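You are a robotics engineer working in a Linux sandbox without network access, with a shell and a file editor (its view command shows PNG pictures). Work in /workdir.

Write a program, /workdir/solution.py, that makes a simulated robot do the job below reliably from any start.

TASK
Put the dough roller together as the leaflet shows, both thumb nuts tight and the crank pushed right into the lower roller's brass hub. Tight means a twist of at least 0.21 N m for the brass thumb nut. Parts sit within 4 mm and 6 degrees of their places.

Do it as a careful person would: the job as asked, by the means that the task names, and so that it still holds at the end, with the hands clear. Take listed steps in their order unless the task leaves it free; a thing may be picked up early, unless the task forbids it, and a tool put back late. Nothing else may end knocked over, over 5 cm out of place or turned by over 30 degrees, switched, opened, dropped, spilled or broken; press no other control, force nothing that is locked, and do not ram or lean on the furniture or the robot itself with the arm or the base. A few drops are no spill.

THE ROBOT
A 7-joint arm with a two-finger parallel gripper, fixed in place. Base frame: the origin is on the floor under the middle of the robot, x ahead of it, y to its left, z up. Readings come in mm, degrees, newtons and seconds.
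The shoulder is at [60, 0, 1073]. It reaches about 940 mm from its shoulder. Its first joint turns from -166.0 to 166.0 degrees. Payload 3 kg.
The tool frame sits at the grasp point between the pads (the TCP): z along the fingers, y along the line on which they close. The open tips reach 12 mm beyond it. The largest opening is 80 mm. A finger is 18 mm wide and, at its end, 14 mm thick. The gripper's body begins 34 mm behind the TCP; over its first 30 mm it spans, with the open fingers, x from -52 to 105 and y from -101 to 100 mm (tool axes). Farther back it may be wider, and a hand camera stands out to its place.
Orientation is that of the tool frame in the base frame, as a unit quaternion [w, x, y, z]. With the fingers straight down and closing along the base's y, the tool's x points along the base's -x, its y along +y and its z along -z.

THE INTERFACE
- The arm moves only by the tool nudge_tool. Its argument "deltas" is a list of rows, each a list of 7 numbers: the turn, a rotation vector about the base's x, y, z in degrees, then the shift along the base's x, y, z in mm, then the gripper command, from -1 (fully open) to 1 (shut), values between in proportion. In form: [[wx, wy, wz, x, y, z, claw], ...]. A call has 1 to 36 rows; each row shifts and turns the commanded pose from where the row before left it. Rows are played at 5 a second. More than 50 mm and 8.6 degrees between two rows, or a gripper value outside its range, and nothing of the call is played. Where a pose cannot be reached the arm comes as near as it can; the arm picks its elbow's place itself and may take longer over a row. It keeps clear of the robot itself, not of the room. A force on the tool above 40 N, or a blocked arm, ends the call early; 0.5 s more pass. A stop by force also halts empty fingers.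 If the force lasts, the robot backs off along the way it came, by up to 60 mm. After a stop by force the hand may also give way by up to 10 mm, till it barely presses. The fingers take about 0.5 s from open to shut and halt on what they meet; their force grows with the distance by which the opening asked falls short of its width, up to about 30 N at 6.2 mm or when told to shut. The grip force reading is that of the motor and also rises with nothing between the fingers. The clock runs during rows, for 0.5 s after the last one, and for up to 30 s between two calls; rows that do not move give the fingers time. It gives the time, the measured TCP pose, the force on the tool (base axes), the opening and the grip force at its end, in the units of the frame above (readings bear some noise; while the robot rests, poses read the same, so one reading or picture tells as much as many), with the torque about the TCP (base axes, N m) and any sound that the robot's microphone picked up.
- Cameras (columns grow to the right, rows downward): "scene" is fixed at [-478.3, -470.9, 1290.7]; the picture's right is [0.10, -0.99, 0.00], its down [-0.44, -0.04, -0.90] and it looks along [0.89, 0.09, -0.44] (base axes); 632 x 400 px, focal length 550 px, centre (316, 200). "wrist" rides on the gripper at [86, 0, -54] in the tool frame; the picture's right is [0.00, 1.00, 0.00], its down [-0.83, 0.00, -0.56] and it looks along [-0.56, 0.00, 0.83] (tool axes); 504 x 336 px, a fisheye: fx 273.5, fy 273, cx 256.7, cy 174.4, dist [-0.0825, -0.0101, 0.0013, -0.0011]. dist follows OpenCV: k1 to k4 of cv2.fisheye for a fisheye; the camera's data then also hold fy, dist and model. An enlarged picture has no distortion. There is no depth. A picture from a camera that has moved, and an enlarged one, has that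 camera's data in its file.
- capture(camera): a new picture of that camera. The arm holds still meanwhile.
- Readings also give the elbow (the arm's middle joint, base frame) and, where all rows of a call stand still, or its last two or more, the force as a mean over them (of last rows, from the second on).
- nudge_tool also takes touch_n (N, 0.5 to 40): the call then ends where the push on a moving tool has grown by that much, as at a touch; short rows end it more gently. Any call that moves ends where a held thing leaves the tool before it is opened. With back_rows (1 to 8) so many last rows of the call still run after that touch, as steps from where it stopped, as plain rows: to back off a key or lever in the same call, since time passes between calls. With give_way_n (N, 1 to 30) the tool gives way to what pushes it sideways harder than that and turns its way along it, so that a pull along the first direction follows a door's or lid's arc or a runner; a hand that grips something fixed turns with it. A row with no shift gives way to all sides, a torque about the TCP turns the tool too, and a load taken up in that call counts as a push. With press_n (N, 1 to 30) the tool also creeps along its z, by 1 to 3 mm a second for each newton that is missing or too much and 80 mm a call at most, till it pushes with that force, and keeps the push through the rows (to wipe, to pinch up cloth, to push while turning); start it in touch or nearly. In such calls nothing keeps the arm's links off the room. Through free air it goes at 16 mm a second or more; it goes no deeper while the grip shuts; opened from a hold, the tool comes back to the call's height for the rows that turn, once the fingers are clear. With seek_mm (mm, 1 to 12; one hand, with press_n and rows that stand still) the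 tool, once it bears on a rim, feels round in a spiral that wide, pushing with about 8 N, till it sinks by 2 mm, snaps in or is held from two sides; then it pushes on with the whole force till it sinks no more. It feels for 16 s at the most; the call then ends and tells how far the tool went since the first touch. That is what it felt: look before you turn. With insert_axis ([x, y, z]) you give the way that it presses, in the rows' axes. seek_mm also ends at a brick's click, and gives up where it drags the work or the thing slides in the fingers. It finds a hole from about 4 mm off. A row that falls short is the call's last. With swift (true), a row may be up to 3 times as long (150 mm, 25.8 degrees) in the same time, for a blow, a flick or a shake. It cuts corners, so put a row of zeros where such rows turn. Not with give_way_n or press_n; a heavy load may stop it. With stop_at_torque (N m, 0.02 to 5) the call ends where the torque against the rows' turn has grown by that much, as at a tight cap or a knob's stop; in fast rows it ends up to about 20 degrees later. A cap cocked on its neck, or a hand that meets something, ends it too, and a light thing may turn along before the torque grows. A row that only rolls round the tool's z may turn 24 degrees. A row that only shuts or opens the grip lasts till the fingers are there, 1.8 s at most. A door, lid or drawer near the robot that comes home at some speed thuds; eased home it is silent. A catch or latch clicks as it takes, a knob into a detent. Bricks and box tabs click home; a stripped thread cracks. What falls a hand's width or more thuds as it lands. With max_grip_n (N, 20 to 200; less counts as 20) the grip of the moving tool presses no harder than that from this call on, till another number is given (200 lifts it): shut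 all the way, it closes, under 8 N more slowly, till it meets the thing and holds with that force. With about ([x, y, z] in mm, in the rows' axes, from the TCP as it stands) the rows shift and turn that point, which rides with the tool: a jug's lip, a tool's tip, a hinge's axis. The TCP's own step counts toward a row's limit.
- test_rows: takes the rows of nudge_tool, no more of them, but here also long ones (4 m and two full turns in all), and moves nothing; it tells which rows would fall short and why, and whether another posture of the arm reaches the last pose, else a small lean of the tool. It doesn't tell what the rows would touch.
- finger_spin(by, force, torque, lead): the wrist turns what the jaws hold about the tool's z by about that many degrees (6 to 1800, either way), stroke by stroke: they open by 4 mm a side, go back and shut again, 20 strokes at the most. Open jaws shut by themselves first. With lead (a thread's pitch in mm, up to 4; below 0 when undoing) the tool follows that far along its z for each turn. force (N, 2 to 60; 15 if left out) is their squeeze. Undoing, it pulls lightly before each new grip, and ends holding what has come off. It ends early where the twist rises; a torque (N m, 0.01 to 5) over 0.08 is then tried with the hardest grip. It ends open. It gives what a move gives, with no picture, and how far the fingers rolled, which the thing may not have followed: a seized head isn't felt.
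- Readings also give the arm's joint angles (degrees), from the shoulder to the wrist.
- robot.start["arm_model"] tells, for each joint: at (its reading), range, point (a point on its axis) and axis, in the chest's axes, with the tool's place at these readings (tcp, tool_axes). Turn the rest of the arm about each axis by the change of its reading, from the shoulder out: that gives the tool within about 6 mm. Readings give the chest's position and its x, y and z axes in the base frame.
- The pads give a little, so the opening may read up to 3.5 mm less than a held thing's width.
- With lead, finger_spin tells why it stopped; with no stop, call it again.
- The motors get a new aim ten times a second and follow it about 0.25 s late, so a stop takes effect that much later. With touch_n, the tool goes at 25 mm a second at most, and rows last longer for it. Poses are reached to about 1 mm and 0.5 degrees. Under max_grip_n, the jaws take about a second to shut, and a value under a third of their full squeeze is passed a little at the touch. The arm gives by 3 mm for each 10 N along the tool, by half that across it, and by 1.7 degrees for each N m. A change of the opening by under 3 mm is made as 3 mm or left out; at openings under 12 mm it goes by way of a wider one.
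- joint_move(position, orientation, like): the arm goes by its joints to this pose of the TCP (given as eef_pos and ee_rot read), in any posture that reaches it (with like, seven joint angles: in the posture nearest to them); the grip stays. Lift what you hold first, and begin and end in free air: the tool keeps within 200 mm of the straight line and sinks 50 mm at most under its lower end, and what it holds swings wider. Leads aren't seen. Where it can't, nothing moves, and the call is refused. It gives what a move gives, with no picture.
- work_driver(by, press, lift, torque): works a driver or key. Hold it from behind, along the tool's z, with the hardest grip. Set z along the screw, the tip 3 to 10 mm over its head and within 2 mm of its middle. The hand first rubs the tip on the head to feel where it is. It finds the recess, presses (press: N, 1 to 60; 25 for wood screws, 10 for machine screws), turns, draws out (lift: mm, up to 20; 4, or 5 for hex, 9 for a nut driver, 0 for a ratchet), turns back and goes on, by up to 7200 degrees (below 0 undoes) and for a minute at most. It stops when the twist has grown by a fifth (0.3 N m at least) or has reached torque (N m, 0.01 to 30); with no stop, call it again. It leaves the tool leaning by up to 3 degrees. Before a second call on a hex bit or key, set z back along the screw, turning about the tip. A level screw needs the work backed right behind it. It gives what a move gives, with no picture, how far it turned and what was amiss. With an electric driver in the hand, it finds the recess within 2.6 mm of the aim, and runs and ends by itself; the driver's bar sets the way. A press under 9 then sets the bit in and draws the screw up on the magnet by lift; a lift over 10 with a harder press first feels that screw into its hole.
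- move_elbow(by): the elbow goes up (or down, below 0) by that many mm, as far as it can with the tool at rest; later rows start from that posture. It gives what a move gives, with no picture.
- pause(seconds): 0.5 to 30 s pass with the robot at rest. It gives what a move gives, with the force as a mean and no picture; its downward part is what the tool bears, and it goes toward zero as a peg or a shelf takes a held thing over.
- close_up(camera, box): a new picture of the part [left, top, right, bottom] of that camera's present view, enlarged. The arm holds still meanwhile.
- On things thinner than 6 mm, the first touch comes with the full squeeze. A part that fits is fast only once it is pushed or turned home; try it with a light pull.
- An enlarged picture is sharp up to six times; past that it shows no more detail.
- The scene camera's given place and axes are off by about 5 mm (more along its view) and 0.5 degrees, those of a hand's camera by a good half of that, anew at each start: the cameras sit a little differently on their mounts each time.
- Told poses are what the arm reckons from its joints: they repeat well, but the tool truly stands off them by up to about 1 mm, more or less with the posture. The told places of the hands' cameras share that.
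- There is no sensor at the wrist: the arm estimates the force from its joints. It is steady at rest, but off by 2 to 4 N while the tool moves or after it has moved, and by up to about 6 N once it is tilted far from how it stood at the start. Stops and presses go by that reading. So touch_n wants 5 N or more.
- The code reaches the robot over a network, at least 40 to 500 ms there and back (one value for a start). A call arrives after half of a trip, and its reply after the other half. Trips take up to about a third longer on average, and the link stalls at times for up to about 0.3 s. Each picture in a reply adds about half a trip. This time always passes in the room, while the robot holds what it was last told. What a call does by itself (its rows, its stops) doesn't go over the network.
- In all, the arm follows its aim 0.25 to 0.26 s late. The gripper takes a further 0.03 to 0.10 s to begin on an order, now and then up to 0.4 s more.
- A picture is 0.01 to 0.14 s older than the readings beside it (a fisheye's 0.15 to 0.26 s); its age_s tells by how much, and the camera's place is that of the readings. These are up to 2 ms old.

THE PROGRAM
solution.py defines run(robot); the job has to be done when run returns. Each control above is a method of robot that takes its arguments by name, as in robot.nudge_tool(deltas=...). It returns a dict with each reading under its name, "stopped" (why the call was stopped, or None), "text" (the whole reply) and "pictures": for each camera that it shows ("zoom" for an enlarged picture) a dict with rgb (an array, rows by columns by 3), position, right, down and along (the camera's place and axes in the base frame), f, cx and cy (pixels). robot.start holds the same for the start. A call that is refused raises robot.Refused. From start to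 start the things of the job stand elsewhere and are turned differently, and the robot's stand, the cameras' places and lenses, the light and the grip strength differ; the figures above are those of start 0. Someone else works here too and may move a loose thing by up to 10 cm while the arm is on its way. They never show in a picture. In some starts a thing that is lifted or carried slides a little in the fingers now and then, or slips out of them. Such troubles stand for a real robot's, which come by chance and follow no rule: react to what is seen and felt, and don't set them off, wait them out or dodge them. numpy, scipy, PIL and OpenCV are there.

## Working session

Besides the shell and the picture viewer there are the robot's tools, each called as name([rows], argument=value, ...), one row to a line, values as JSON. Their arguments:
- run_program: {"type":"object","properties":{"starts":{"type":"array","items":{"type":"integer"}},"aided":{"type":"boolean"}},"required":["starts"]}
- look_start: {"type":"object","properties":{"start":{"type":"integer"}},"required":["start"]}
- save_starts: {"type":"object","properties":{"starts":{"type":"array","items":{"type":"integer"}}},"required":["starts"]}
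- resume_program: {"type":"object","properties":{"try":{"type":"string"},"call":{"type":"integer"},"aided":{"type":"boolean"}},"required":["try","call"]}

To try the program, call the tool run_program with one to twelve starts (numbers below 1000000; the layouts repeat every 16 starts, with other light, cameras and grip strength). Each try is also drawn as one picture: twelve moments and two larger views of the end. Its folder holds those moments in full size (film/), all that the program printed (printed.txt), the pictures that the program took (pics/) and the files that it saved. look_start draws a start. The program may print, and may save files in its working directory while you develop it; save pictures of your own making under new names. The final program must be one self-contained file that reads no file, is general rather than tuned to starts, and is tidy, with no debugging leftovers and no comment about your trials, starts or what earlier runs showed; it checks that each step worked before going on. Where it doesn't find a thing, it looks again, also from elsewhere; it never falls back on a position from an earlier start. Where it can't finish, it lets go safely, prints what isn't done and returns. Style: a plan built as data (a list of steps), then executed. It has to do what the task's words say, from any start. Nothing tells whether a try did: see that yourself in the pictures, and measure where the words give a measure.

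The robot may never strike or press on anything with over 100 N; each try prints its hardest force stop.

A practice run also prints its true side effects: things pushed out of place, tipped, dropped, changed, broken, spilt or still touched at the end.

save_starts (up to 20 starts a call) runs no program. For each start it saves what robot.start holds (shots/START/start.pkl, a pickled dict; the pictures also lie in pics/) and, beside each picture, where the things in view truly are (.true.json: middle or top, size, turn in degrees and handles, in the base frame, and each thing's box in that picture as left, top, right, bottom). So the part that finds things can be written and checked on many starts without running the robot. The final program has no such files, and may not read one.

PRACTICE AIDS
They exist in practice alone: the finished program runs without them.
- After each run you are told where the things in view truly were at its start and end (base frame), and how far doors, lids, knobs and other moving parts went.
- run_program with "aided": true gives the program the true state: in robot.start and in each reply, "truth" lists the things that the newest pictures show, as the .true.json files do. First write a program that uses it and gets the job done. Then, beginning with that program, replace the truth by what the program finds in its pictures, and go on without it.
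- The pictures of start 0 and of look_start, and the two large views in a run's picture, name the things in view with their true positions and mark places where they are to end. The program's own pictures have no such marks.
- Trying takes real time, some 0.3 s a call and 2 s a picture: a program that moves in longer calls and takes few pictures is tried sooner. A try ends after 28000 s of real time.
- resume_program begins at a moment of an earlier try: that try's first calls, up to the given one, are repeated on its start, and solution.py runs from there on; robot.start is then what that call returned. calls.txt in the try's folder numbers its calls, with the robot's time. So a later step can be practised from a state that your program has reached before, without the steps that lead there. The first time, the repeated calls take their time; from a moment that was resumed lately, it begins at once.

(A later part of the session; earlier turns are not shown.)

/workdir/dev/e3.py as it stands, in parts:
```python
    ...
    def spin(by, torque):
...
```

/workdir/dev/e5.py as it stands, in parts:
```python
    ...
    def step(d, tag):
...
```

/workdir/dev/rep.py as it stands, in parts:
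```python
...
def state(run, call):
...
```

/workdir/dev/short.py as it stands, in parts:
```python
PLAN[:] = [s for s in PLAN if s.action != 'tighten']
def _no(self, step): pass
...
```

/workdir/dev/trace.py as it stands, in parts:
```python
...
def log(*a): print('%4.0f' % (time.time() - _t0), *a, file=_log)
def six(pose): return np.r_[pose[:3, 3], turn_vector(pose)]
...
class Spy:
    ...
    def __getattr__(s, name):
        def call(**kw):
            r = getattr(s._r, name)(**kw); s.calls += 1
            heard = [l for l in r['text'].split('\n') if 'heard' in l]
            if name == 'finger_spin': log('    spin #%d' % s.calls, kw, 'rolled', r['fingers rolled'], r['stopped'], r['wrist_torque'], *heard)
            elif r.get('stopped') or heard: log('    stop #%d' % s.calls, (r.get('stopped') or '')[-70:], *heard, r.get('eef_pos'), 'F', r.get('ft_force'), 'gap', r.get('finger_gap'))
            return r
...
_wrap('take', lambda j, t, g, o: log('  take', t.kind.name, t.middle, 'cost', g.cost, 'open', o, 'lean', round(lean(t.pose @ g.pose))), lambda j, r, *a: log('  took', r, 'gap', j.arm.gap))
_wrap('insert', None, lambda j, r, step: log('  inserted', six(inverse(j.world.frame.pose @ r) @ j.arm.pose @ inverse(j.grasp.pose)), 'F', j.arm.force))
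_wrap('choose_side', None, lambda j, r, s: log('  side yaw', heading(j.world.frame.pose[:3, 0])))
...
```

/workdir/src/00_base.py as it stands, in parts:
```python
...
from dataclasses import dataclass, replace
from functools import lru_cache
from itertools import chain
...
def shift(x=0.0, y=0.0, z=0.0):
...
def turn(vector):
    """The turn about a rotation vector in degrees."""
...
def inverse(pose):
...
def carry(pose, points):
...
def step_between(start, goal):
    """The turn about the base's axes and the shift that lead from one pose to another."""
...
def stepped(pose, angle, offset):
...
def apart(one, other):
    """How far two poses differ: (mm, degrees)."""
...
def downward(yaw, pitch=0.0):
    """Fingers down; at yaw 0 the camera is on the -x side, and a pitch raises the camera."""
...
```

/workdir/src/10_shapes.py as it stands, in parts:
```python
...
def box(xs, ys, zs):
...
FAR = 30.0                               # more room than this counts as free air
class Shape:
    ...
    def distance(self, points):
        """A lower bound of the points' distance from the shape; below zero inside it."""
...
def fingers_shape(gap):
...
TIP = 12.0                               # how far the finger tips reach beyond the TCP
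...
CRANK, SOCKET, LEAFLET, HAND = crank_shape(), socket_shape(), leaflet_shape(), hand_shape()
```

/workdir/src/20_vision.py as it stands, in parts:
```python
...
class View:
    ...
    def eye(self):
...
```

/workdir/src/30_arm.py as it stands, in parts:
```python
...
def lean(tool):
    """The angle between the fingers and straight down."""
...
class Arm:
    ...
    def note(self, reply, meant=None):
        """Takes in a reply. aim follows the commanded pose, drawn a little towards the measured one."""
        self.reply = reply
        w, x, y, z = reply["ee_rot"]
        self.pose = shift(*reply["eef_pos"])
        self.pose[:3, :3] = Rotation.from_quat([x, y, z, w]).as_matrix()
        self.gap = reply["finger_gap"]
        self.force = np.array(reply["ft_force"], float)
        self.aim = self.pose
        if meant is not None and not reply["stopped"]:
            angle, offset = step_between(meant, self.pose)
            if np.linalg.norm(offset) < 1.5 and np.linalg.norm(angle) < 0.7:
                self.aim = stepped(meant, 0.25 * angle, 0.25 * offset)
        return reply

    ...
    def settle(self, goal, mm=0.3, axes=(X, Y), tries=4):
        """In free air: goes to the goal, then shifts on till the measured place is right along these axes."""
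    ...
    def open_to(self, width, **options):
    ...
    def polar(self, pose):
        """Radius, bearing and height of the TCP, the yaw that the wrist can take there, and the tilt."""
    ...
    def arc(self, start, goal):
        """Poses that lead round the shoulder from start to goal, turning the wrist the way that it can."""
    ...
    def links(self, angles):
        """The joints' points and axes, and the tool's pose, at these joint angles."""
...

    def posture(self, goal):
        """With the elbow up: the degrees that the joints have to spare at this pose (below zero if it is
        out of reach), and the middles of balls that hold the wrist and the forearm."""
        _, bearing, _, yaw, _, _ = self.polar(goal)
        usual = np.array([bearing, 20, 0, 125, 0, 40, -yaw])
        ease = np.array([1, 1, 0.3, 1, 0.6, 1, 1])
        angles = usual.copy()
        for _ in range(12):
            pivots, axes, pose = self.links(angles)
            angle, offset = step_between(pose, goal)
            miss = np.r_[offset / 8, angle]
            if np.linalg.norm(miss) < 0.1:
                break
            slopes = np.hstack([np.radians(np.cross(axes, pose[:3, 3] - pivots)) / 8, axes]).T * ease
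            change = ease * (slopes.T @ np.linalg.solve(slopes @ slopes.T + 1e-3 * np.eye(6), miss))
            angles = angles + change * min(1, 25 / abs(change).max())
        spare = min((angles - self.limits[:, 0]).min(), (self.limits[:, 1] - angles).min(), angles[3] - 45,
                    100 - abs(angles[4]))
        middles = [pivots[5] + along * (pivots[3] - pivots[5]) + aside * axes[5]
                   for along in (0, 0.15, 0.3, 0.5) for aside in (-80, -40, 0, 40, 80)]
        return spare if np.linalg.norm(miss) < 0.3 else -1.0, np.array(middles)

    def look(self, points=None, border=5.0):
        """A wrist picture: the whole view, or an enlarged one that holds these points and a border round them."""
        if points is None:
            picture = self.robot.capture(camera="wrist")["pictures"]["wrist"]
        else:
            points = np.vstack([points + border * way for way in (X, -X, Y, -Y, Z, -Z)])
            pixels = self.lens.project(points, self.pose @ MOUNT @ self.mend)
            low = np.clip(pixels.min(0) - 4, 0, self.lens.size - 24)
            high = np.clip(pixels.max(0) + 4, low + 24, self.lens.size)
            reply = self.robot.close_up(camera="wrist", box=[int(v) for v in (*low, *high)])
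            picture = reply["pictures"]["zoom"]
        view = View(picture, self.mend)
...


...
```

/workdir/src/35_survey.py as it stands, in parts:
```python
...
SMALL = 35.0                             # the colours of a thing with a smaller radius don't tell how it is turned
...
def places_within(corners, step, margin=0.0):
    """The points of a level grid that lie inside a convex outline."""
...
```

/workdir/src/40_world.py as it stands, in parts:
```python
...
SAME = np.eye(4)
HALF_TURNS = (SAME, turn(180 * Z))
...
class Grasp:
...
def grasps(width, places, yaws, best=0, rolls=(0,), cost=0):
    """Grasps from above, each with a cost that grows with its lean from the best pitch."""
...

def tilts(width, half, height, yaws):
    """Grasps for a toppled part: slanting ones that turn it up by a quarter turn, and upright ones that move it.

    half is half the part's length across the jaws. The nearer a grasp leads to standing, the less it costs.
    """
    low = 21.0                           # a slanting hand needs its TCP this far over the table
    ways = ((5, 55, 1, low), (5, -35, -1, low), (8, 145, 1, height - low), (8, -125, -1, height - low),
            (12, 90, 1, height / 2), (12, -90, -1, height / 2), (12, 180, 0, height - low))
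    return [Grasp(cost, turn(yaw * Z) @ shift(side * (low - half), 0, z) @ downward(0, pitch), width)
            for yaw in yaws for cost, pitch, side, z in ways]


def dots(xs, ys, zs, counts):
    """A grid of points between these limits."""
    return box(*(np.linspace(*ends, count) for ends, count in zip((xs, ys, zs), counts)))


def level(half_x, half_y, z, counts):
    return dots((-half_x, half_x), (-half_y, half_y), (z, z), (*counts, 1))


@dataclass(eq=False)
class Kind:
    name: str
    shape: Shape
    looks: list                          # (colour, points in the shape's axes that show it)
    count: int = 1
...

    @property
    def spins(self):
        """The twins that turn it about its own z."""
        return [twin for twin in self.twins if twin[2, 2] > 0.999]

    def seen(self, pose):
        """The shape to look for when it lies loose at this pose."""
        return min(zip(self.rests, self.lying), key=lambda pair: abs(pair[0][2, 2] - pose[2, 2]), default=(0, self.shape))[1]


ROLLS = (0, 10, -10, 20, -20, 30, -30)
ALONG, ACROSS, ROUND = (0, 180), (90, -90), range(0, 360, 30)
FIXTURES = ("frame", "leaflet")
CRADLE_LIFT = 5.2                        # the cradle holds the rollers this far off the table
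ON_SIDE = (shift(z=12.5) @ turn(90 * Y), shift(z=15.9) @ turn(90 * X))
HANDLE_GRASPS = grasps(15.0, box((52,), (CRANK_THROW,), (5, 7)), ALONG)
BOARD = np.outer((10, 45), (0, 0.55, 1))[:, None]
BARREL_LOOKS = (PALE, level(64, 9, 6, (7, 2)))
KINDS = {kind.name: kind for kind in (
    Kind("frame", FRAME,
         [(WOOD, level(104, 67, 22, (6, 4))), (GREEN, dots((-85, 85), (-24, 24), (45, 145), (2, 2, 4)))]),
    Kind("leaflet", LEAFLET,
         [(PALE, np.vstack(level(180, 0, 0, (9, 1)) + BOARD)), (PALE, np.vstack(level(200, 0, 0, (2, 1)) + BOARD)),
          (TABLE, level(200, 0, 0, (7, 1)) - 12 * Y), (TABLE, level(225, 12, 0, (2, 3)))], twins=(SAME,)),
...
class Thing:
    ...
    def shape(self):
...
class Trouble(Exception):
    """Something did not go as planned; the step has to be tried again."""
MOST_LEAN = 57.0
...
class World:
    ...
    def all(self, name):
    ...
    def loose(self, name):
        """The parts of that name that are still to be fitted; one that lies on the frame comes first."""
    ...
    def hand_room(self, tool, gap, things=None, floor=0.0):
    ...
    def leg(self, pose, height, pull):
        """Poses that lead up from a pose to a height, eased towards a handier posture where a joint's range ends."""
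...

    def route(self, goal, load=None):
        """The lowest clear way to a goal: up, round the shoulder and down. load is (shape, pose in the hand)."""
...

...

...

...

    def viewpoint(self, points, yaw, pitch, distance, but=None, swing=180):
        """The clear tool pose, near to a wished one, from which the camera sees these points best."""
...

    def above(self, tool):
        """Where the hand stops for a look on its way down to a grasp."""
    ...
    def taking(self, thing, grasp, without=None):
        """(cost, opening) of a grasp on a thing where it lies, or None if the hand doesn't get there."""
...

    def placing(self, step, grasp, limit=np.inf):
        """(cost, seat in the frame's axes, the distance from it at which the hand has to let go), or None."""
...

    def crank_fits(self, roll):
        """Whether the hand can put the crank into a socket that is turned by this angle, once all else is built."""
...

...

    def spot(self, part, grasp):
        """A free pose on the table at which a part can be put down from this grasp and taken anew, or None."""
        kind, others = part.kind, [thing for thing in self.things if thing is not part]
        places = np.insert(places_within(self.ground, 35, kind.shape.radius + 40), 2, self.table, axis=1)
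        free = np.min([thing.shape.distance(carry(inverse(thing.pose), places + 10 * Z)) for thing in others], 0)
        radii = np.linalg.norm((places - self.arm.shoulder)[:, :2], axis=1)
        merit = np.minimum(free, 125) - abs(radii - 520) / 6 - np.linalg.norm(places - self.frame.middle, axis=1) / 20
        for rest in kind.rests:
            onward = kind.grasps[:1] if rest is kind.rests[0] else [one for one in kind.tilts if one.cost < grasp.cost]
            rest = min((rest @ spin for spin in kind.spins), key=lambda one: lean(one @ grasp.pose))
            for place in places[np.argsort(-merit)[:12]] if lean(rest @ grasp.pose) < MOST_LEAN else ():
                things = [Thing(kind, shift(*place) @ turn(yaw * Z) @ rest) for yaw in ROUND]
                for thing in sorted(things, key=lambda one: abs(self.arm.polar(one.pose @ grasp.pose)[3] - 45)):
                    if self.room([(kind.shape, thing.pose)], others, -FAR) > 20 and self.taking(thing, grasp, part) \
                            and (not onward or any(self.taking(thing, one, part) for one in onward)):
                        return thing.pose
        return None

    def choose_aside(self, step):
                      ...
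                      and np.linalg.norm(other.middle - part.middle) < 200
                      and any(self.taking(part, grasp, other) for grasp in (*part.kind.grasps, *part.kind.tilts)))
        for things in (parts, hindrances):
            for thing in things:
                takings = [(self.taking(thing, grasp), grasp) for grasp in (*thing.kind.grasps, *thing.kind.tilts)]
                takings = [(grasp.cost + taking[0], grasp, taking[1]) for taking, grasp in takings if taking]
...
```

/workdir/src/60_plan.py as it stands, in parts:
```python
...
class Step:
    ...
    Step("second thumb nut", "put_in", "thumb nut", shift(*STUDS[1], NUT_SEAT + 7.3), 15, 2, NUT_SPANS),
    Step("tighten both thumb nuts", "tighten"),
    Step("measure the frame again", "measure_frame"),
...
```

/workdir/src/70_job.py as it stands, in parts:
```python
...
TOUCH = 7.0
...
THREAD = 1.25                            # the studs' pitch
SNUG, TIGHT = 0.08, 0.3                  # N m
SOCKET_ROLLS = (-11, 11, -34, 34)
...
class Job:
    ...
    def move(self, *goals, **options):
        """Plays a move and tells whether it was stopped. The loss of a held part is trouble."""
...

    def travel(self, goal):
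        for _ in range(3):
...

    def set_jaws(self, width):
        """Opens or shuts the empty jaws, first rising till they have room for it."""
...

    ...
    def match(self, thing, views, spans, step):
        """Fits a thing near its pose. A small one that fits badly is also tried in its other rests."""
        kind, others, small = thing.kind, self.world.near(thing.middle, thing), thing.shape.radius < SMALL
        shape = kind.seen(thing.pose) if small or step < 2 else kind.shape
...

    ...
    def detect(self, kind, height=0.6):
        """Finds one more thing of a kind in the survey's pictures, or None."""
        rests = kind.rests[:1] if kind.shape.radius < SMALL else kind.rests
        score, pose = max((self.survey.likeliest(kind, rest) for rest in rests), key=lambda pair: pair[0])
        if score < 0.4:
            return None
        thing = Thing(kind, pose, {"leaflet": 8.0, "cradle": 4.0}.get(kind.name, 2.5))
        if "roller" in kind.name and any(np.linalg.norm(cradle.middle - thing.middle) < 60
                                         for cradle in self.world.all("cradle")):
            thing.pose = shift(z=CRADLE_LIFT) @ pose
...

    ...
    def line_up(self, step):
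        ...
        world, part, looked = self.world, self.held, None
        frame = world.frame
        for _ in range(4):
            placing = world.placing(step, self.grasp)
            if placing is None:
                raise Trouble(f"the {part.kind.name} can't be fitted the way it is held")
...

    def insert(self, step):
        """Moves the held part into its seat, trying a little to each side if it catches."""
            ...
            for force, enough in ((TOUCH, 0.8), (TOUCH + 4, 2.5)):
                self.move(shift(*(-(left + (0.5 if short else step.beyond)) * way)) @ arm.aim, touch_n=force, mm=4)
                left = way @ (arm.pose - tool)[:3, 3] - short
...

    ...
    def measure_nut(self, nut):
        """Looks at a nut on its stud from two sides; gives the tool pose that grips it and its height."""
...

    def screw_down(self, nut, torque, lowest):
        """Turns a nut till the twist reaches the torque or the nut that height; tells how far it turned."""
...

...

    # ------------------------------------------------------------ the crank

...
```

```bash
cd /workdir && for p in "flour pan" "bearing block" "drive roller" "plain roller" "pressure pad" "bridge plate" "thumb nut"; do echo "== $p"; grep -h "check_seat $p" runs/024*/log.txt | sed 's/.*sup/sup/' | awk '{printf "%s | ", $0} END {print ""}' | sed 's/  */ /g; s/ n [0-9]* d//g; s/sup //g'; done; grep -h -B1 "check_seat crank" runs/024*/log.txt | grep inserted
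```

```text
== flour pan
0.83 [-0.3 1.5 0.5 -0.2 0.1 -0. ] | 0.88 [ 0.8 -0.3 0.1 0.2 0.2 0. ] | 0.94 [ 0.3 0.3 0.1 0.6 0.1 -0.3] | 0.83 [-1.3 -1.5 0.3 0.3 -0. -0.1] | 0.96 [-0.4 0.8 0.2 -0.5 0.1 -0.2] | 0.93 [-0.7 0.1 0.2 2.5 -0.1 -0.3] | 0.95 [ 2. -1.9 -3.4 -1. 0.2 0.1] | 0.83 [-2. 0.1 0.2 -0.3 -1.2 0.1] | 0.86 [ 1. 0.2 -1. -1.8 0.5 -0.2] | 
== bearing block
0.95 [-0.5 -0.9 1.3 0. -0.3 0.4] | 0.91 [ 0.1 0.4 1. -0.3 -0.2 0.1] | 0.94 [-0.2 -1.3 1.2 0.3 0.1 -0.3] | 0.90 [-0.5 0.2 1.1 0.1 -0. 0.3] | 0.93 [-0.4 0.1 0.8 0.1 -0.3 0.2] | 0.90 [-0.4 -0.5 1.2 0.4 -0.2 0.1] | 0.92 [ 0.2 -0.4 1.3 -0. 0.5 0.2] | 0.91 [ 0.5 -0.8 0.9 -0.4 0.2 0.2] | 0.91 [-0.6 -0.3 0.7 0. 0.1 -0.5] | 0.91 [ 0.2 -0.3 1.3 0.3 0.3 -0.1] | 0.94 [-0.6 -0.5 1.2 -0.3 0.1 -0.2] | 0.93 [ 0.2 0.1 1.2 -0. 0. 0.1] | 0.93 [-0.3 -0.2 1. 0. -0.3 -0.3] | 0.89 [-0.2 -0.4 0.7 0.3 0.2 0.2] | 0.80 [-0.6 0.7 0.7 0.4 0.1 -0.4] | 0.87 [-0.6 0.4 1.4 -0.6 0.1 -0.3] | 0.94 [-0. 0.5 1.3 0. 0.2 -0. ] | 0.93 [-0.2 -0.4 1.3 0.3 0.2 0.3] | 0.96 [ 0.2 0.4 0.7 0.2 0.2 -0.5] | 0.96 [ 0.5 0.3 1.4 0.2 0.1 -0.2] | 0.90 [ 0.1 0.9 0.6 0.2 -0.3 0. ] | 0.92 [-0.2 -0.1 1.2 0.1 0.4 0.5] | 0.81 [-0.3 0.4 -0.2 0. -0.3 -0.5] | 0.88 [ 1. -0.1 0.9 -0.3 -0.1 0.2] | 0.92 [ 0.2 0.1 0.7 0.2 -0.2 -0.6] | 0.91 [ 0.8 0.4 0.5 -0.1 -0.2 0.1] | 0.85 [ 0.1 0.3 0.4 0.2 -0. -0.6] | 0.87 [-0.5 -0. 1.1 -0.7 0. 0.5] | 0.92 [ 0. 0.1 1.4 0.1 -0.3 -0.2] | 0.93 [-0.1 -0.2 0.9 0.1 0.2 -0.2] | 0.78 [-0.1 0.2 -0. -0.1 -0.4 -0.6] | 0.86 [ 0.3 -0.4 0.7 -0.3 -0.2 0. ] | 
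== drive roller
0.90 [ 0.2 0.1 0.8 -0. 0.4 0.2] | 0.92 [-0.3 -0.2 -0. 0. 0.6 0. ] | 0.88 [0.2 0.6 0.6 0. 0.4 0.1] | 0.88 [ 0.2 0.7 -0. 0. 0.5 0.1] | 0.91 [-0.1 0.2 0.6 0. 0.4 -0.2] | 0.89 [-0.4 -0.8 0.3 -0. 0.4 0.2] | 0.94 [-0.3 -0.4 0.8 -0. 0.3 -0.1] | 0.92 [-0.1 -0.3 0.4 0. 0.5 -0.2] | 
== plain roller
0.88 [-0. 0.5 1. 0. -0.2 0.2] | 0.95 [ 0.3 -0.7 0.1 -0. 0.6 0.3] | 0.90 [ 0.5 0.2 0.7 -0. -0.3 -0.1] | 0.91 [-0.4 0.4 1. 0. -0.3 0.1] | 0.90 [ 0.7 0.1 0.5 0. -0.5 0.5] | 0.91 [ 0.1 0.5 -0. -0. -0.7 -0. ] | 0.93 [ 0.6 0.3 0.2 -0. -0.6 -0.4] | 0.90 [ 0.3 -0.2 0.6 -0. 0.5 0.2] | 
== pressure pad
0.96 [ 0.2 -0.1 -0.1 -0. -0.2 -0.6] | 0.98 [-0.2 -0.1 -0.1 -0.1 -0.1 0. ] | 0.99 [ 0.3 0.7 -1. 0.4 0.1 -0.3] | 0.98 [-0. 0.3 -0.4 -0.1 0.1 0.9] | 0.98 [ 0.1 0.7 -0.2 -0.2 0.1 0.5] | 0.98 [ 0.1 0. -0.3 -0.2 0.2 0.3] | 0.98 [-0.5 0.4 -0.5 0.2 0.3 -0. ] | 0.99 [-0.9 0.4 -0.4 0. 0.2 0.1] | 0.97 [-0.1 0.5 -0. 0.1 0. 1. ] | 0.99 [-0.1 0.1 -0.2 0.3 0.2 -0.3] | 0.97 [ 0.1 0.2 -0.4 -0.3 -0.3 0.2] | 0.98 [ 0.4 0.1 -0.1 -0.3 -0.1 0. ] | 0.96 [-0.1 -0. 0.4 -0.6 0.2 0.2] | 0.95 [-0.5 0.1 -0.2 0.5 0.1 1.1] | 0.97 [-0.5 0.5 -0.6 1.2 0.7 0.2] | 
== bridge plate
0.91 [ 0.8 -0. -0.1 0.1 -0.1 0.5] | 0.92 [-0.7 0.6 -0.1 0.1 -0.3 0.4] | 0.89 [-0.2 -0.4 0.5 0.1 0.1 0. ] | 0.91 [ 0.1 -1. -0.3 0.1 -0. -0. ] | 0.89 [ 0.1 0. -0. -0.1 -0.2 -0.2] | 0.83 [ 0.8 0.9 0. -0.2 0.1 0.1] | 0.91 [ 0.5 1. 0.3 -0. 0.2 0.2] | 
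== thumb nut
0.96 [-0.2 0.1 -0.7 0. 0.4 0. ] | 0.97 [-0.3 -0.3 0.8 0.1 -0.3 -0. ] | 0.98 [ 1.5 -0.4 1.2 -0.6 -0.9 0. ] | 0.98 [ 0.8 -0.4 -0.9 -0.4 -0.6 -0. ] | 0.99 [ 0.2 0.1 -0. -0. 0.2 -0. ] | 0.99 [-0.1 0.5 0.2 -0. 0.1 0. ] | 0.99 [ 0.8 0.2 -0.6 -0.2 -0.1 0. ] | 0.98 [ 0.3 -0.3 0.5 0.3 -0.5 -0. ] | 0.97 [-0.6 1.1 2. 1. 0.4 -0. ] | 0.99 [-0.7 0.2 1.6 0.1 1.1 -0. ] | 0.99 [-1. 0.4 1.2 0. 0.8 -0. ] | 0.98 [-0.2 0.2 0.7 0. 0.4 0. ] | 0.98 [ 0.4 -0.7 -0.4 -0.8 -0.4 -0. ] | 0.97 [-0.2 0.5 0. 0.3 -0.1 -0. ] | 
1794   inserted [-0.3 -0.4  0.2 -0.   0.1  0.1] F [-0.4 -1.2 -0.8]
1816   inserted [-1.  -0.2 -0.5 -0.1  0.1  0.5] F [ 1.4 -3.3 -0.2]
2488   inserted [-0.5 -0.8 -0.3  0.   0.1  0.3] F [-0.8 -0.1  0.3]
1501   inserted [0.2 0.5 0.2 0.  0.  0.4] F [ 2.9 -1.2  1.1]
```

```bash
cd /workdir && python - <<'EOF'
import re
def sub(p, old, new, n=1):
    s=open(p).read(); assert s.count(old)>=1, (p, old); open(p,'w').write(s.replace(old,new) if n==0 else s.replace(old,new,n))
def between(p, a, b, new):
    s=open(p).read(); i=s.index(a); j=s.index(b,i); open(p,'w').write(s[:i]+new+s[j:])
# arm: solve / posture
between('src/30_arm.py','    def posture(self, goal):','    def look(self', '''    def solve(self, goal):
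        """The joint angles, with the elbow up, that come nearest to a pose."""
        _, bearing, _, yaw, _, _ = self.polar(goal)
        angles, ease = np.array([bearing, 20, 0, 125, 0, 40, -yaw]), np.array([1, 1, 0.3, 1, 0.6, 1, 1])
        for _ in range(12):
            pivots, axes, pose = self.links(angles)
            angle, offset = step_between(pose, goal)
            miss = np.r_[offset / 8, angle]
            if np.linalg.norm(miss) < 0.1:
                break
            slopes = np.hstack([np.radians(np.cross(axes, pose[:3, 3] - pivots)) / 8, axes]).T * ease
            change = ease * (slopes.T @ np.linalg.solve(slopes @ slopes.T + 1e-3 * np.eye(6), miss))
            angles = angles + change * min(1, 25 / abs(change).max())
        return angles

    def posture(self, goal):
        """The degrees that the joints have to spare at a pose (below zero if it is out of reach),
        and the middles of balls that hold the wrist and the forearm."""
        angles = self.solve(goal)
        pivots, axes, pose = self.links(angles)
        spare = min((angles - self.limits[:, 0]).min(), (self.limits[:, 1] - angles).min(), angles[3] - 45,
                    100 - abs(angles[4]))
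        middles = [pivots[5] + along * (pivots[3] - pivots[5]) + aside * axes[5]
                   for along in (0, 0.15, 0.3, 0.5) for aside in (-80, -40, 0, 40, 80)]
        return spare if np.less(apart(pose, goal), (2.4, 0.3)).all() else -1.0, np.array(middles)

    def centre_elbow(self):
        """In free air: takes up the posture with the elbow up at the present pose."""
        self.note(self.robot.joint_move(position=self.reply["eef_pos"], orientation=self.reply["ee_rot"],
                                        like=self.solve(self.pose).tolist()))

''')
sub('src/30_arm.py','''        self.force = np.array(reply["ft_force"], float)
''','''        self.swivel = abs(reply["joint angles"][2])      # how far the elbow has drifted aside
''')
sub('dev/trace.py',"'F', j.arm.force","'F', j.arm.reply['ft_force']")
sub('dev/trace.py',"            elif r.get('stopped') or heard","            elif name == 'joint_move': log('    joint_move #%d' % s.calls, np.round(kw['like']), '->', r['joint angles'], r['stopped'])\n            elif r.get('stopped') or heard")

# world: routes
between('src/40_world.py','    def route(self, goal, load=None):','    def viewpoint(', '''    def riding_room(self, tool, load, floor=0.0):
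        """The room round the hand and its load, which is (shape, pose in the hand) or None."""
        riders = [(HAND, SAME), (fingers_shape(round(self.arm.gap)), SAME)] + ([load] if load else [])
        return self.room([(shape, tool @ pose) for shape, pose in riders], floor=floor)

    def clear(self, poses, load, margin, floor=0.0):
        between = (stepped(one, *(share * part for part in step_between(one, other)))
                   for one, other in zip(poses, poses[1:]) for share in (1 / 3, 2 / 3))
        return all(self.riding_room(pose, load, floor) > margin for pose in chain(poses, between)) \\
            and all(self.spare(pose) > 0 for pose in poses)

    def low_way(self, goal, load):
        """As much of the way to a goal as a load can be carried just over the loose parts."""
        start = self.arm.aim
        bottom = min(carry(start @ load[1], load[0].corners)[:, 2].min(), start[2, 3] - TIP)
        way = [shift(z=self.table + self.CRUISE + 8 - bottom) @ start]
        if not -10 < way[0][2, 3] - start[2, 3] < 40:
            return []
        for pose in self.arm.arc(way[0], shift(z=way[0][2, 3] - goal[2, 3]) @ goal):
            if not self.clear([way[-1], pose], load, self.MARGIN) or self.room([(HAND, pose)], [self.frame]) < 20:
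                break
            way.append(pose)
        return way if len(way) > 1 else []

    def route(self, goal, load=None):
        """The lowest clear way to a goal: up, round the shoulder and down."""
        start = self.arm.aim
        ends = min(self.riding_room(start, load), self.riding_room(goal, load), 4.0) - 2.0
        if max(apart(start, goal)) < 15 and ends > 0:
            return [goal]
        lowest = max(start[2, 3], goal[2, 3])
        ways = [(rise + 1.5 * pull, rise, pull) for rise in range(0, 330, 22) for pull in (0, 40, 80, 160)]
        for _, rise, pull in sorted(ways):
            if lowest + rise < self.table + 420 or rise == 0:
                up, down = self.leg(start, lowest + rise, pull), self.leg(goal, lowest + rise, pull)
                across = self.arm.arc(up[-1], down[-1])
                if self.clear(up[-1:] + across, load, self.MARGIN, self.CRUISE - self.MARGIN) \\
                        and self.clear(up[1:], load, ends) and self.clear(down[1:], load, ends):
                    return up[1:] + up[-1:] + across + down[::-1]
        raise Trouble("no clear way for the arm")

''')
between('src/40_world.py','    def placing(self, step','    def crank_fits(', '''    def placing(self, step, grasp, limit=np.inf, twins=None):
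        """(cost, seat in the frame's axes, the distance from it at which the hand has to let go), or None."""
        kind, frame, best, opening = KINDS[step.part], self.frame, None, grasp.width + 7
        fitted = [frame] + self.built
        around = [thing for thing in self.things if thing not in fitted and thing.kind is not kind]
        way = frame.pose[:3, :3] @ step.way
        shorts = np.arange(0, step.drop + 0.1, 1.0)
        tools = [(frame.pose @ step.seat @ twin @ grasp.pose, twin) for twin in twins or kind.twins]
        costs = [abs(tool[2, 1]) * 6 + abs(self.arm.polar(tool)[3] - 45) / 200 for tool, _ in tools]

        def free(tool):
            return self.room([(HAND, tool)], fitted) > 1 and self.hand_room(tool, opening, fitted) > 0

        for k in np.argsort(costs):
            tool, twin = tools[k]
            if costs[k] > limit or lean(tool) > 50:
                continue
            first = bisect_left(shorts, True, key=lambda distance: free(shift(*(distance * way)) @ tool))
            if first < len(shorts):
                ends = [shift(*(distance * way)) @ tool for distance in (shorts[first], step.hover)]
                room = min(self.hand_room(end, opening, around) for end in ends)
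                room = min(room, self.room([(kind.shape, ends[1] @ inverse(grasp.pose))], around))
                room = min([room] + [self.hand_room(shift(z=z) @ ends[1], opening, fitted) - 2 for z in (0, 30, 60)])
                spare = min(self.spare(end) for end in ends)
                cost = costs[k] + shorts[first] / 2 + max(0, 6 - room) / 2 + max(0, 15 - spare) / 5
                if room > 0 and spare > 2 and cost < limit:
                    best, limit = (cost, step.seat @ twin, shorts[first]), cost
        return best

''')
# job
between('src/70_job.py','    def travel(self, goal):','    def set_jaws(', '''    def centre_elbow(self):
        """The arm lets its elbow drift aside as it works; this brings it back, high over the table."""
        arm = self.arm
        _, bearing, _, yaw, _, _ = arm.polar(arm.aim)
        x, y, _ = arm.shoulder + carry(turn(bearing * Z), 500 * X)
        self.move(*self.world.route(shift(x, y, self.world.table + 350) @ downward(bearing + np.clip(yaw, -60, 150))))
        arm.centre_elbow()

    def travel(self, goal):
        arm, world = self.arm, self.world
        load = (self.held.shape, inverse(self.grasp.pose)) if self.held else None
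        stopped = False
        if load and apart(arm.aim, goal)[0] > 60:
            stopped = self.move(*world.low_way(goal, load), mm=25)
        for attempt in range(3):
            if attempt == 2 or arm.swivel > (100 if load else 30) and apart(arm.aim, goal)[0] > 60:
                self.centre_elbow()
            if stopped or self.move(*world.route(goal, load), goal, goal, mm=25 if load else 45):
                raise Trouble("the arm was stopped on its way")
            if max(apart(arm.pose, goal)) < 2:
                return
        raise Trouble("the arm falls short of a pose")

''')
sub('src/70_job.py','''        frame = world.frame
        for _ in range(4):
            placing = world.placing(step, self.grasp)
''','''        frame, seat = world.frame, step.seat
        for _ in range(4):
            placing = looked is not None and world.placing(replace(step, seat=seat), self.grasp, twins=[SAME])
            placing = placing or world.placing(step, self.grasp)
''')
sub('src/70_job.py','(left + (0.5 if short else step.beyond))','(left + (0 if short else step.beyond))')
between('src/70_job.py','    def screw_down(self','    # ------------------------------------------------------------ the crank', '''    def spin(self, tool, degrees, force):
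        """Turns the nut at this tool pose; tells whether its twist stopped the fingers within a few degrees."""
        arm = self.arm
        arm.settle(shift(z=14) @ tool)
        self.move(shift(z=-14) @ arm.aim, touch_n=TOUCH, mm=5)
        reply = arm.note(self.robot.finger_spin(by=float(degrees), force=force, torque=TWIST, lead=THREAD))
        arm.open_to(NUT_OPENING)
        self.move(shift(z=25) @ arm.aim, mm=15)
        return "rose" in (reply["stopped"] or "") and reply["fingers rolled"] < 45

    def run_down(self, step):
        """Runs both nuts down to just over the plate: one nut tightened alone would tip it."""
        self.set_jaws(NUT_OPENING)
        for nut in self.world.all("thumb nut"):
            for _ in range(10):
                tool, height = self.measure_nut(nut)
                if height < 1.0:
                    break
                self.spin(tool, min(360 * (height - 0.6) / THREAD, 900), 15)
            else:
                raise Trouble("a thumb nut does not run down its stud")

    def tighten(self, step):
        """Turns the nuts by turns till each stops the hardest grip with its twist, or no longer follows it."""
        heights = {}
        self.set_jaws(NUT_OPENING)
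        for lap in range(7):
            tight = []
            for nut in self.world.all("thumb nut"):
                tool, height = self.measure_nut(nut)
                stopped = self.spin(tool, 150, 60)
                tight.append(height < 1.2 and (lap > 0 and stopped or lap > 2 and height > heights[nut] - 0.3))
                heights[nut] = height
            if all(tight):
                return
        raise Trouble("the thumb nuts do not get tight")

''')
sub('src/70_job.py','SNUG, TIGHT = 0.08, 0.3                  # N m','TWIST = 0.4                              # N m; the reading may be off by 0.15\nNUT_OPENING = 44.0')
sub('src/60_plan.py','''    Step("tighten both thumb nuts", "tighten"),''','''    Step("run both thumb nuts down", "run_down"),
    Step("tighten both thumb nuts", "tighten"),''')
sub('dev/short.py',"s.action != 'tighten'","s.action not in ('tighten', 'run_down')")
EOF
cat > dev/t_77.py <<'EOF'
from rep import *
w=state('024_start77',297); pad,=w.loose('pressure pad'); print(six(pad.pose), pad.middle)
for g in (*pad.kind.grasps,*pad.kind.tilts):
    tool=pad.pose@g.pose
    if lean(tool)<57:
        others=[o for o in w.things if o is not pad]
        print(g.cost, g.width, 'lean %.0f'%lean(tool), 'room %.1f'%w.hand_room(tool,g.width+10,others,-FAR), 'self %.1f'%w.hand_room(tool,g.width+10,[replace(pad,doubt=1.)]), 'spare %.0f %.0f'%(w.spare(tool), w.spare(w.above(tool))), w.taking(pad,g), w.spot(pad,g) is not None)
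EOF
cd dev && python t_77.py
```

```text
[ 209.8  774.5  752.1 -102.7   39.6  102.7] [204.  779.8 752.1]
5 31.5 lean 55 room -11.4 self 2.7 spare -1 -1 None True
8 31.5 lean 35 room -10.3 self 3.6 spare 25 29 None True
12 31.5 lean 0 room -8.3 self 4.1 spare -2 4 None True
5 31.5 lean 35 room -11.4 self 3.6 spare -1 -1 None True
8 31.5 lean 55 room -10.0 self 2.7 spare 25 30 None True
12 31.5 lean 0 room -8.3 self 4.1 spare -3 -3 None True
```

```bash
cd /workdir && cat > tools/ed.py <<'EOF'
def sub(p, old, new):
    s=open(p).read(); assert s.count(old)==1, (p, s.count(old), old); open(p,'w').write(s.replace(old,new))
def between(p, a, b, new):
    s=open(p).read(); assert s.count(a)==1, (p, s.count(a), a); i=s.index(a); j=s.index(b,i); open(p,'w').write(s[:i]+new+s[j:])
EOF
PYTHONPATH=tools python - <<'EOF'
from ed import *
W,J,P,S='src/40_world.py','src/70_job.py','src/60_plan.py','src/35_survey.py'
between(W,'def tilts(','def dots(','''def tilts(width, half, height, yaws):
    """Slanting grasps that turn a toppled part up by a quarter turn; the last quarter costs least.

    half is half the part's length across the jaws.
    """
    low = 21.0                           # a slanting hand needs its TCP this far over the table
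    ways = ((5, 55, 1, low), (5, -35, -1, low), (8, 145, 1, height - low), (8, -125, -1, height - low))
    return [Grasp(cost, turn(yaw * Z) @ shift(side * (low - half), 0, z) @ downward(0, pitch), width)
            for yaw in yaws for cost, pitch, side, z in ways]


def pinches(shape, rest):
    """Shallow grasps that only serve to move a small part, lying in this rest, out of a tight place."""
    points, found = carry(rest, shape.wire), []
    top = (*carry(rest, shape.middle)[:2], points[:, 2].max() + TIP - 9)
    for yaw, pitch, aside in box(range(0, 360, 90), (0, 25, -25), (0, 8, -8)):
        tool = shift(*top) @ downward(yaw) @ shift(aside) @ turn(pitch * Y)
        x, y, z = carry(inverse(tool), points).T
        y = y[(abs(x) < 6) & (z < TIP - 2)]
        if len(y):
            tool = tool @ shift(y=(y.min() + y.max()) / 2)
            found.append(Grasp(12 + abs(pitch) / 12 + abs(aside) / 4, inverse(rest) @ tool, np.ptp(y)))
    return found


''')
between(W,'''    @property
    def spins(self):''','''    def seen(''','''    @property
    def small(self):
        return self.shape.radius < SMALL

    @cached_property
    def ways_aside(self):
        """All grasps by which it can be moved to another place on the table."""
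        rests = [rest @ spin for rest in self.rests for spin in HALF_TURNS[:1 + (abs(rest[2, 2]) < 0.5)]]
        more = [grasp for rest in rests if self.small for grasp in pinches(self.shape, rest)]
        return sorted([*self.grasps, *self.tilts, *more], key=lambda grasp: grasp.cost)

    @property
    def spins(self):
        """The twins that turn it about its own z."""
        return [twin for twin in self.twins if twin[2, 2] > 0.999]

''')
sub('src/00_base.py','from functools import lru_cache','from functools import cached_property, lru_cache')
between(W,'    def spot(self','\n        return None\n\n    def choose_aside','''    def spot(self, part, grasp):
        """A free pose on the table at which a part can be put down from this grasp and taken anew, or None."""
        kind, others = part.kind, [thing for thing in self.things if thing is not part]
        places = np.insert(places_within(self.ground, 35, kind.shape.radius + 40), 2, self.table, axis=1)
        free = np.min([thing.shape.distance(carry(inverse(thing.pose), places + 10 * Z)) for thing in others], 0)
        radii = np.linalg.norm((places - self.arm.shoulder)[:, :2], axis=1)
        merit = np.minimum(free, 125) - abs(radii - 520) / 6 - np.linalg.norm(places - self.frame.middle, axis=1) / 20
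        for rest in kind.rests:
            onward = kind.grasps[:1] if rest is kind.rests[0] else [one for one in kind.tilts if one.cost < grasp.cost]
            rest = min((rest @ spin for spin in kind.spins), key=lambda one: lean(one @ grasp.pose))
            level = abs((rest @ grasp.pose)[2, 1]) < 0.3
            for place in places[np.argsort(-merit)[:12]] if level and lean(rest @ grasp.pose) < MOST_LEAN else ():
                things = [Thing(kind, shift(*place) @ turn(yaw * Z) @ rest) for yaw in ROUND]
                for thing in sorted(things, key=lambda one: abs(self.arm.polar(one.pose @ grasp.pose)[3] - 45)):
                    if self.room([(kind.shape, thing.pose)], others, -FAR) > 20 and self.taking(thing, grasp, part) \\
                            and (not onward or any(self.taking(thing, one, part) for one in onward)):
                        return thing.pose''')
s=open(W).read()
s=s.replace('for grasp in (*part.kind.grasps, *part.kind.tilts)','for grasp in part.kind.ways_aside').replace('for grasp in (*thing.kind.grasps, *thing.kind.tilts)','for grasp in thing.kind.ways_aside')
open(W,'w').write(s)
s=open(J).read(); s=s.replace('thing.shape.radius < SMALL','thing.kind.small').replace('kind.shape.radius < SMALL','kind.small'); open(J,'w').write(s)
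EOF
cd dev; python t_77.py | head -3; cd ..; ./build.sh; cd dev; (python t_topple.py 1 4 > /tmp/t1.txt &) ; python t_topple.py 2 4 > /tmp/t2.txt; sleep 20; cat /tmp/t1.txt /tmp/t2.txt | cut -c1-200
```

```text
[ 209.8  774.5  752.1 -102.7   39.6  102.7] [204.  779.8 752.1]
5 31.5 lean 55 room -11.4 self 2.7 spare -1 -1 None True
8 31.5 lean 35 room -10.3 self 3.6 spare 25 29 None True
1739 solution.py
7 bearing block 1 [' c8 up[-1  0  0]', ' c5 up[0 0 1]', 'OK'] 1 s
13 bearing block 2 [' c5 up[0 0 1]', 'OK'] 1 s
13 bearing block 3 [' c8 up[1 0 0]', ' c5 up[0 0 1]', 'OK'] 3 s
1 pressure pad 1 [' c8 up[-1  0  0]', ' c5 up[0 0 1]', 'OK'] 3 s
6 pressure pad 2 [' c8 up[0 1 0]', ' c5 up[0 0 1]', 'OK'] 2 s
5 thumb nut 1 [' c8 up[-1  0  0]', ' c5 up[0 0 1]', 'OK'] 2 s
12 thumb nut 2 [' c8 up[0 1 0]', ' c5 up[0 0 1]', 'OK'] 2 s
12 crank 1 ['OK'] 0 s
15 bearing block 1 [' c14 up[-1  0  0]', ' c5 up[0 0 1]', 'OK'] 1 s
13 bearing block 2 [' c8 up[0 1 0]', ' c5 up[0 0 1]', 'OK'] 6 s
10 bearing block 3 [' c12 up[ 0  0 -1]', ' c12 up[ 0  0 -1]', ' c12 up[ 0  0 -1]', ' c12 up[ 0  0 -1]', ' c12 up[ 0  0 -1]', ' c12 up[ 0  0 -1]'] 17 s
13 pressure pad 1 [' c12 up[-1  0  0]', ' c5 up[0 0 1]', 'OK'] 2 s
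13 pressure pad 2 [' c5 up[0 0 1]', 'OK'] 2 s
12 thumb nut 1 [' c5 up[0 0 1]', 'OK'] 0 s
7 thumb nut 2 [' c8 up[-1  0  0]', ' c5 up[0 0 1]', 'OK'] 2 s
5 crank 1 ['STUCK room 30'] 1 s
11 bearing block 1 [' c5 up[0 0 1]', 'OK'] 0 s
9 bearing block 2 [' c5 up[0 0 1]', 'OK'] 0 s
2 bearing block 3 [' c12 up[ 0  0 -1]', ' c8 up[0 1 0]', ' c5 up[0 0 1]', 'OK'] 3 s
15 pressure pad 1 [' c12 up[-1  0  0]', ' c8 up[-1  0  0]', ' c5 up[0 0 1]', 'OK'] 2 s
15 pressure pad 2 [' c12 up[0 1 0]', ' c5 up[0 0 1]', 'OK'] 2 s
1 thumb nut 1 [' c5 up[0 0 1]', 'OK'] 0 s
9 thumb nut 2 [' c8 up[1 0 0]', ' c5 up[0 0 1]', 'OK'] 1 s
2 crank 1 ['OK'] 0 s
11 bearing block 1 [' c14 up[-1  0  0]', ' c5 up[0 0 1]', 'OK'] 1 s
8 bearing block 2 [' c12 up[0 1 0]', ' c5 up[0 0 1]', 'OK'] 1 s
13 bearing block 1 [' c14 up[-1  0  0]', ' c5 up[0 0 1]', 'OK'] 2 s
13 bearing block 2 [' c5 up[0 0 1]', 'OK'] 1 s
4 bearing block 3 [' c8 up[ 0 -1  0]', ' c5 up[0 0 1]', 'OK'] 1 s
3 pressure pad 1 [' c5 up[0 0 1]', 'OK'] 1 s
10 pressure pad 2 [' c5 up[0 0 1]', 'OK'] 1 s
3 thumb nut 1 [' c5 up[0 0 1]', 'OK'] 1 s
8 thumb nut 2 [' c8 up[1 0 0]', ' c5 up[0 0 1]', 'OK'] 2 s
7 crank 1 [' c2 up[ 0  0 -1]', 'OK'] 2 s
1 bearing block 1 [' c14 up[-1  0  0]', ' c8 up[-1  0  0]', ' c5 up[0 0 1]', 'OK'] 2 s
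8 bearing block 2 [' c12 up[0 1 0]', ' c5 up[0 0 1]', 'OK'] 1 s
7 bearing block 3 [' c14 up[ 0  0 -1]', ' c8 up[0 1 0]', ' c5 up[0 0 1]', 'OK'] 1 s
5 pressure pad 1 [' c5 up[0 0 1]', 'OK'] 1 s
2 pressure pad 2 [' c8 up[0 1 0]', ' c5 up[0 0 1]', 'OK'] 2 s
7 thumb nut 1 [' c5 up[0 0 1]', 'OK'] 0 s
8 thumb nut 2 [' c8 up[-1  0  0]', ' c5 up[0 0 1]', 'OK'] 1 s
4 crank 1 ['OK'] 0 s
13 bearing block 1 [' c5 up[0 0 1]', 'OK'] 0 s
11 bearing block 2 [' c14 up[0 1 0]', ' c5 up[0 0 1]', 'OK'] 1 s
15 bearing block 3 [' c14 up[ 0  0 -1]', ' c8 up[0 1 0]', ' c5 up[0 0 1]', 'OK'] 1 s
10 pressure pad 1 [' c12 up[-1  0  0]', ' c5 up[0 0 1]', 'OK'] 3 s
0 pressure pad 2 [' c5 up[0 0 1]', 'OK'] 1 s
1 thumb nut 1 [' c5 up[0 0 1]', 'OK'] 0 s
12 thumb nut 2 [' c8 up[-1  0  0]', ' c5 up[0 0 1]', 'OK'] 1 s
10 crank 1 ['OK'] 0 s
9 bearing block 1 ['STUCK room 10'] 0 s
1 bearing block 2 [' c12 up[0 1 0]', ' c8 up[0 1 0]', ' c5 up[0 0 1]', 'OK'] 1 s
6 bearing block 3 [' c14 up[ 0  0 -1]', ' c8 up[0 1 0]', ' c5 up[0 0 1]', 'OK'] 1 s
6 pressure pad 1 [' c8 up[-1  0  0]', ' c5 up[0 0 1]', 'OK'] 2 s
3 pressure pad 2 [' c8 up[0 1 0]', ' c5 up[0 0 1]', 'OK'] 3 s
3 thumb nut 1 [' c5 up[0 0 1]', 'OK'] 1 s
2 thumb nut 2 [' c8 up[1 0 0]', ' c5 up[0 0 1]', 'OK'] 1 s
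12 crank 1 ['OK'] 0 s
```

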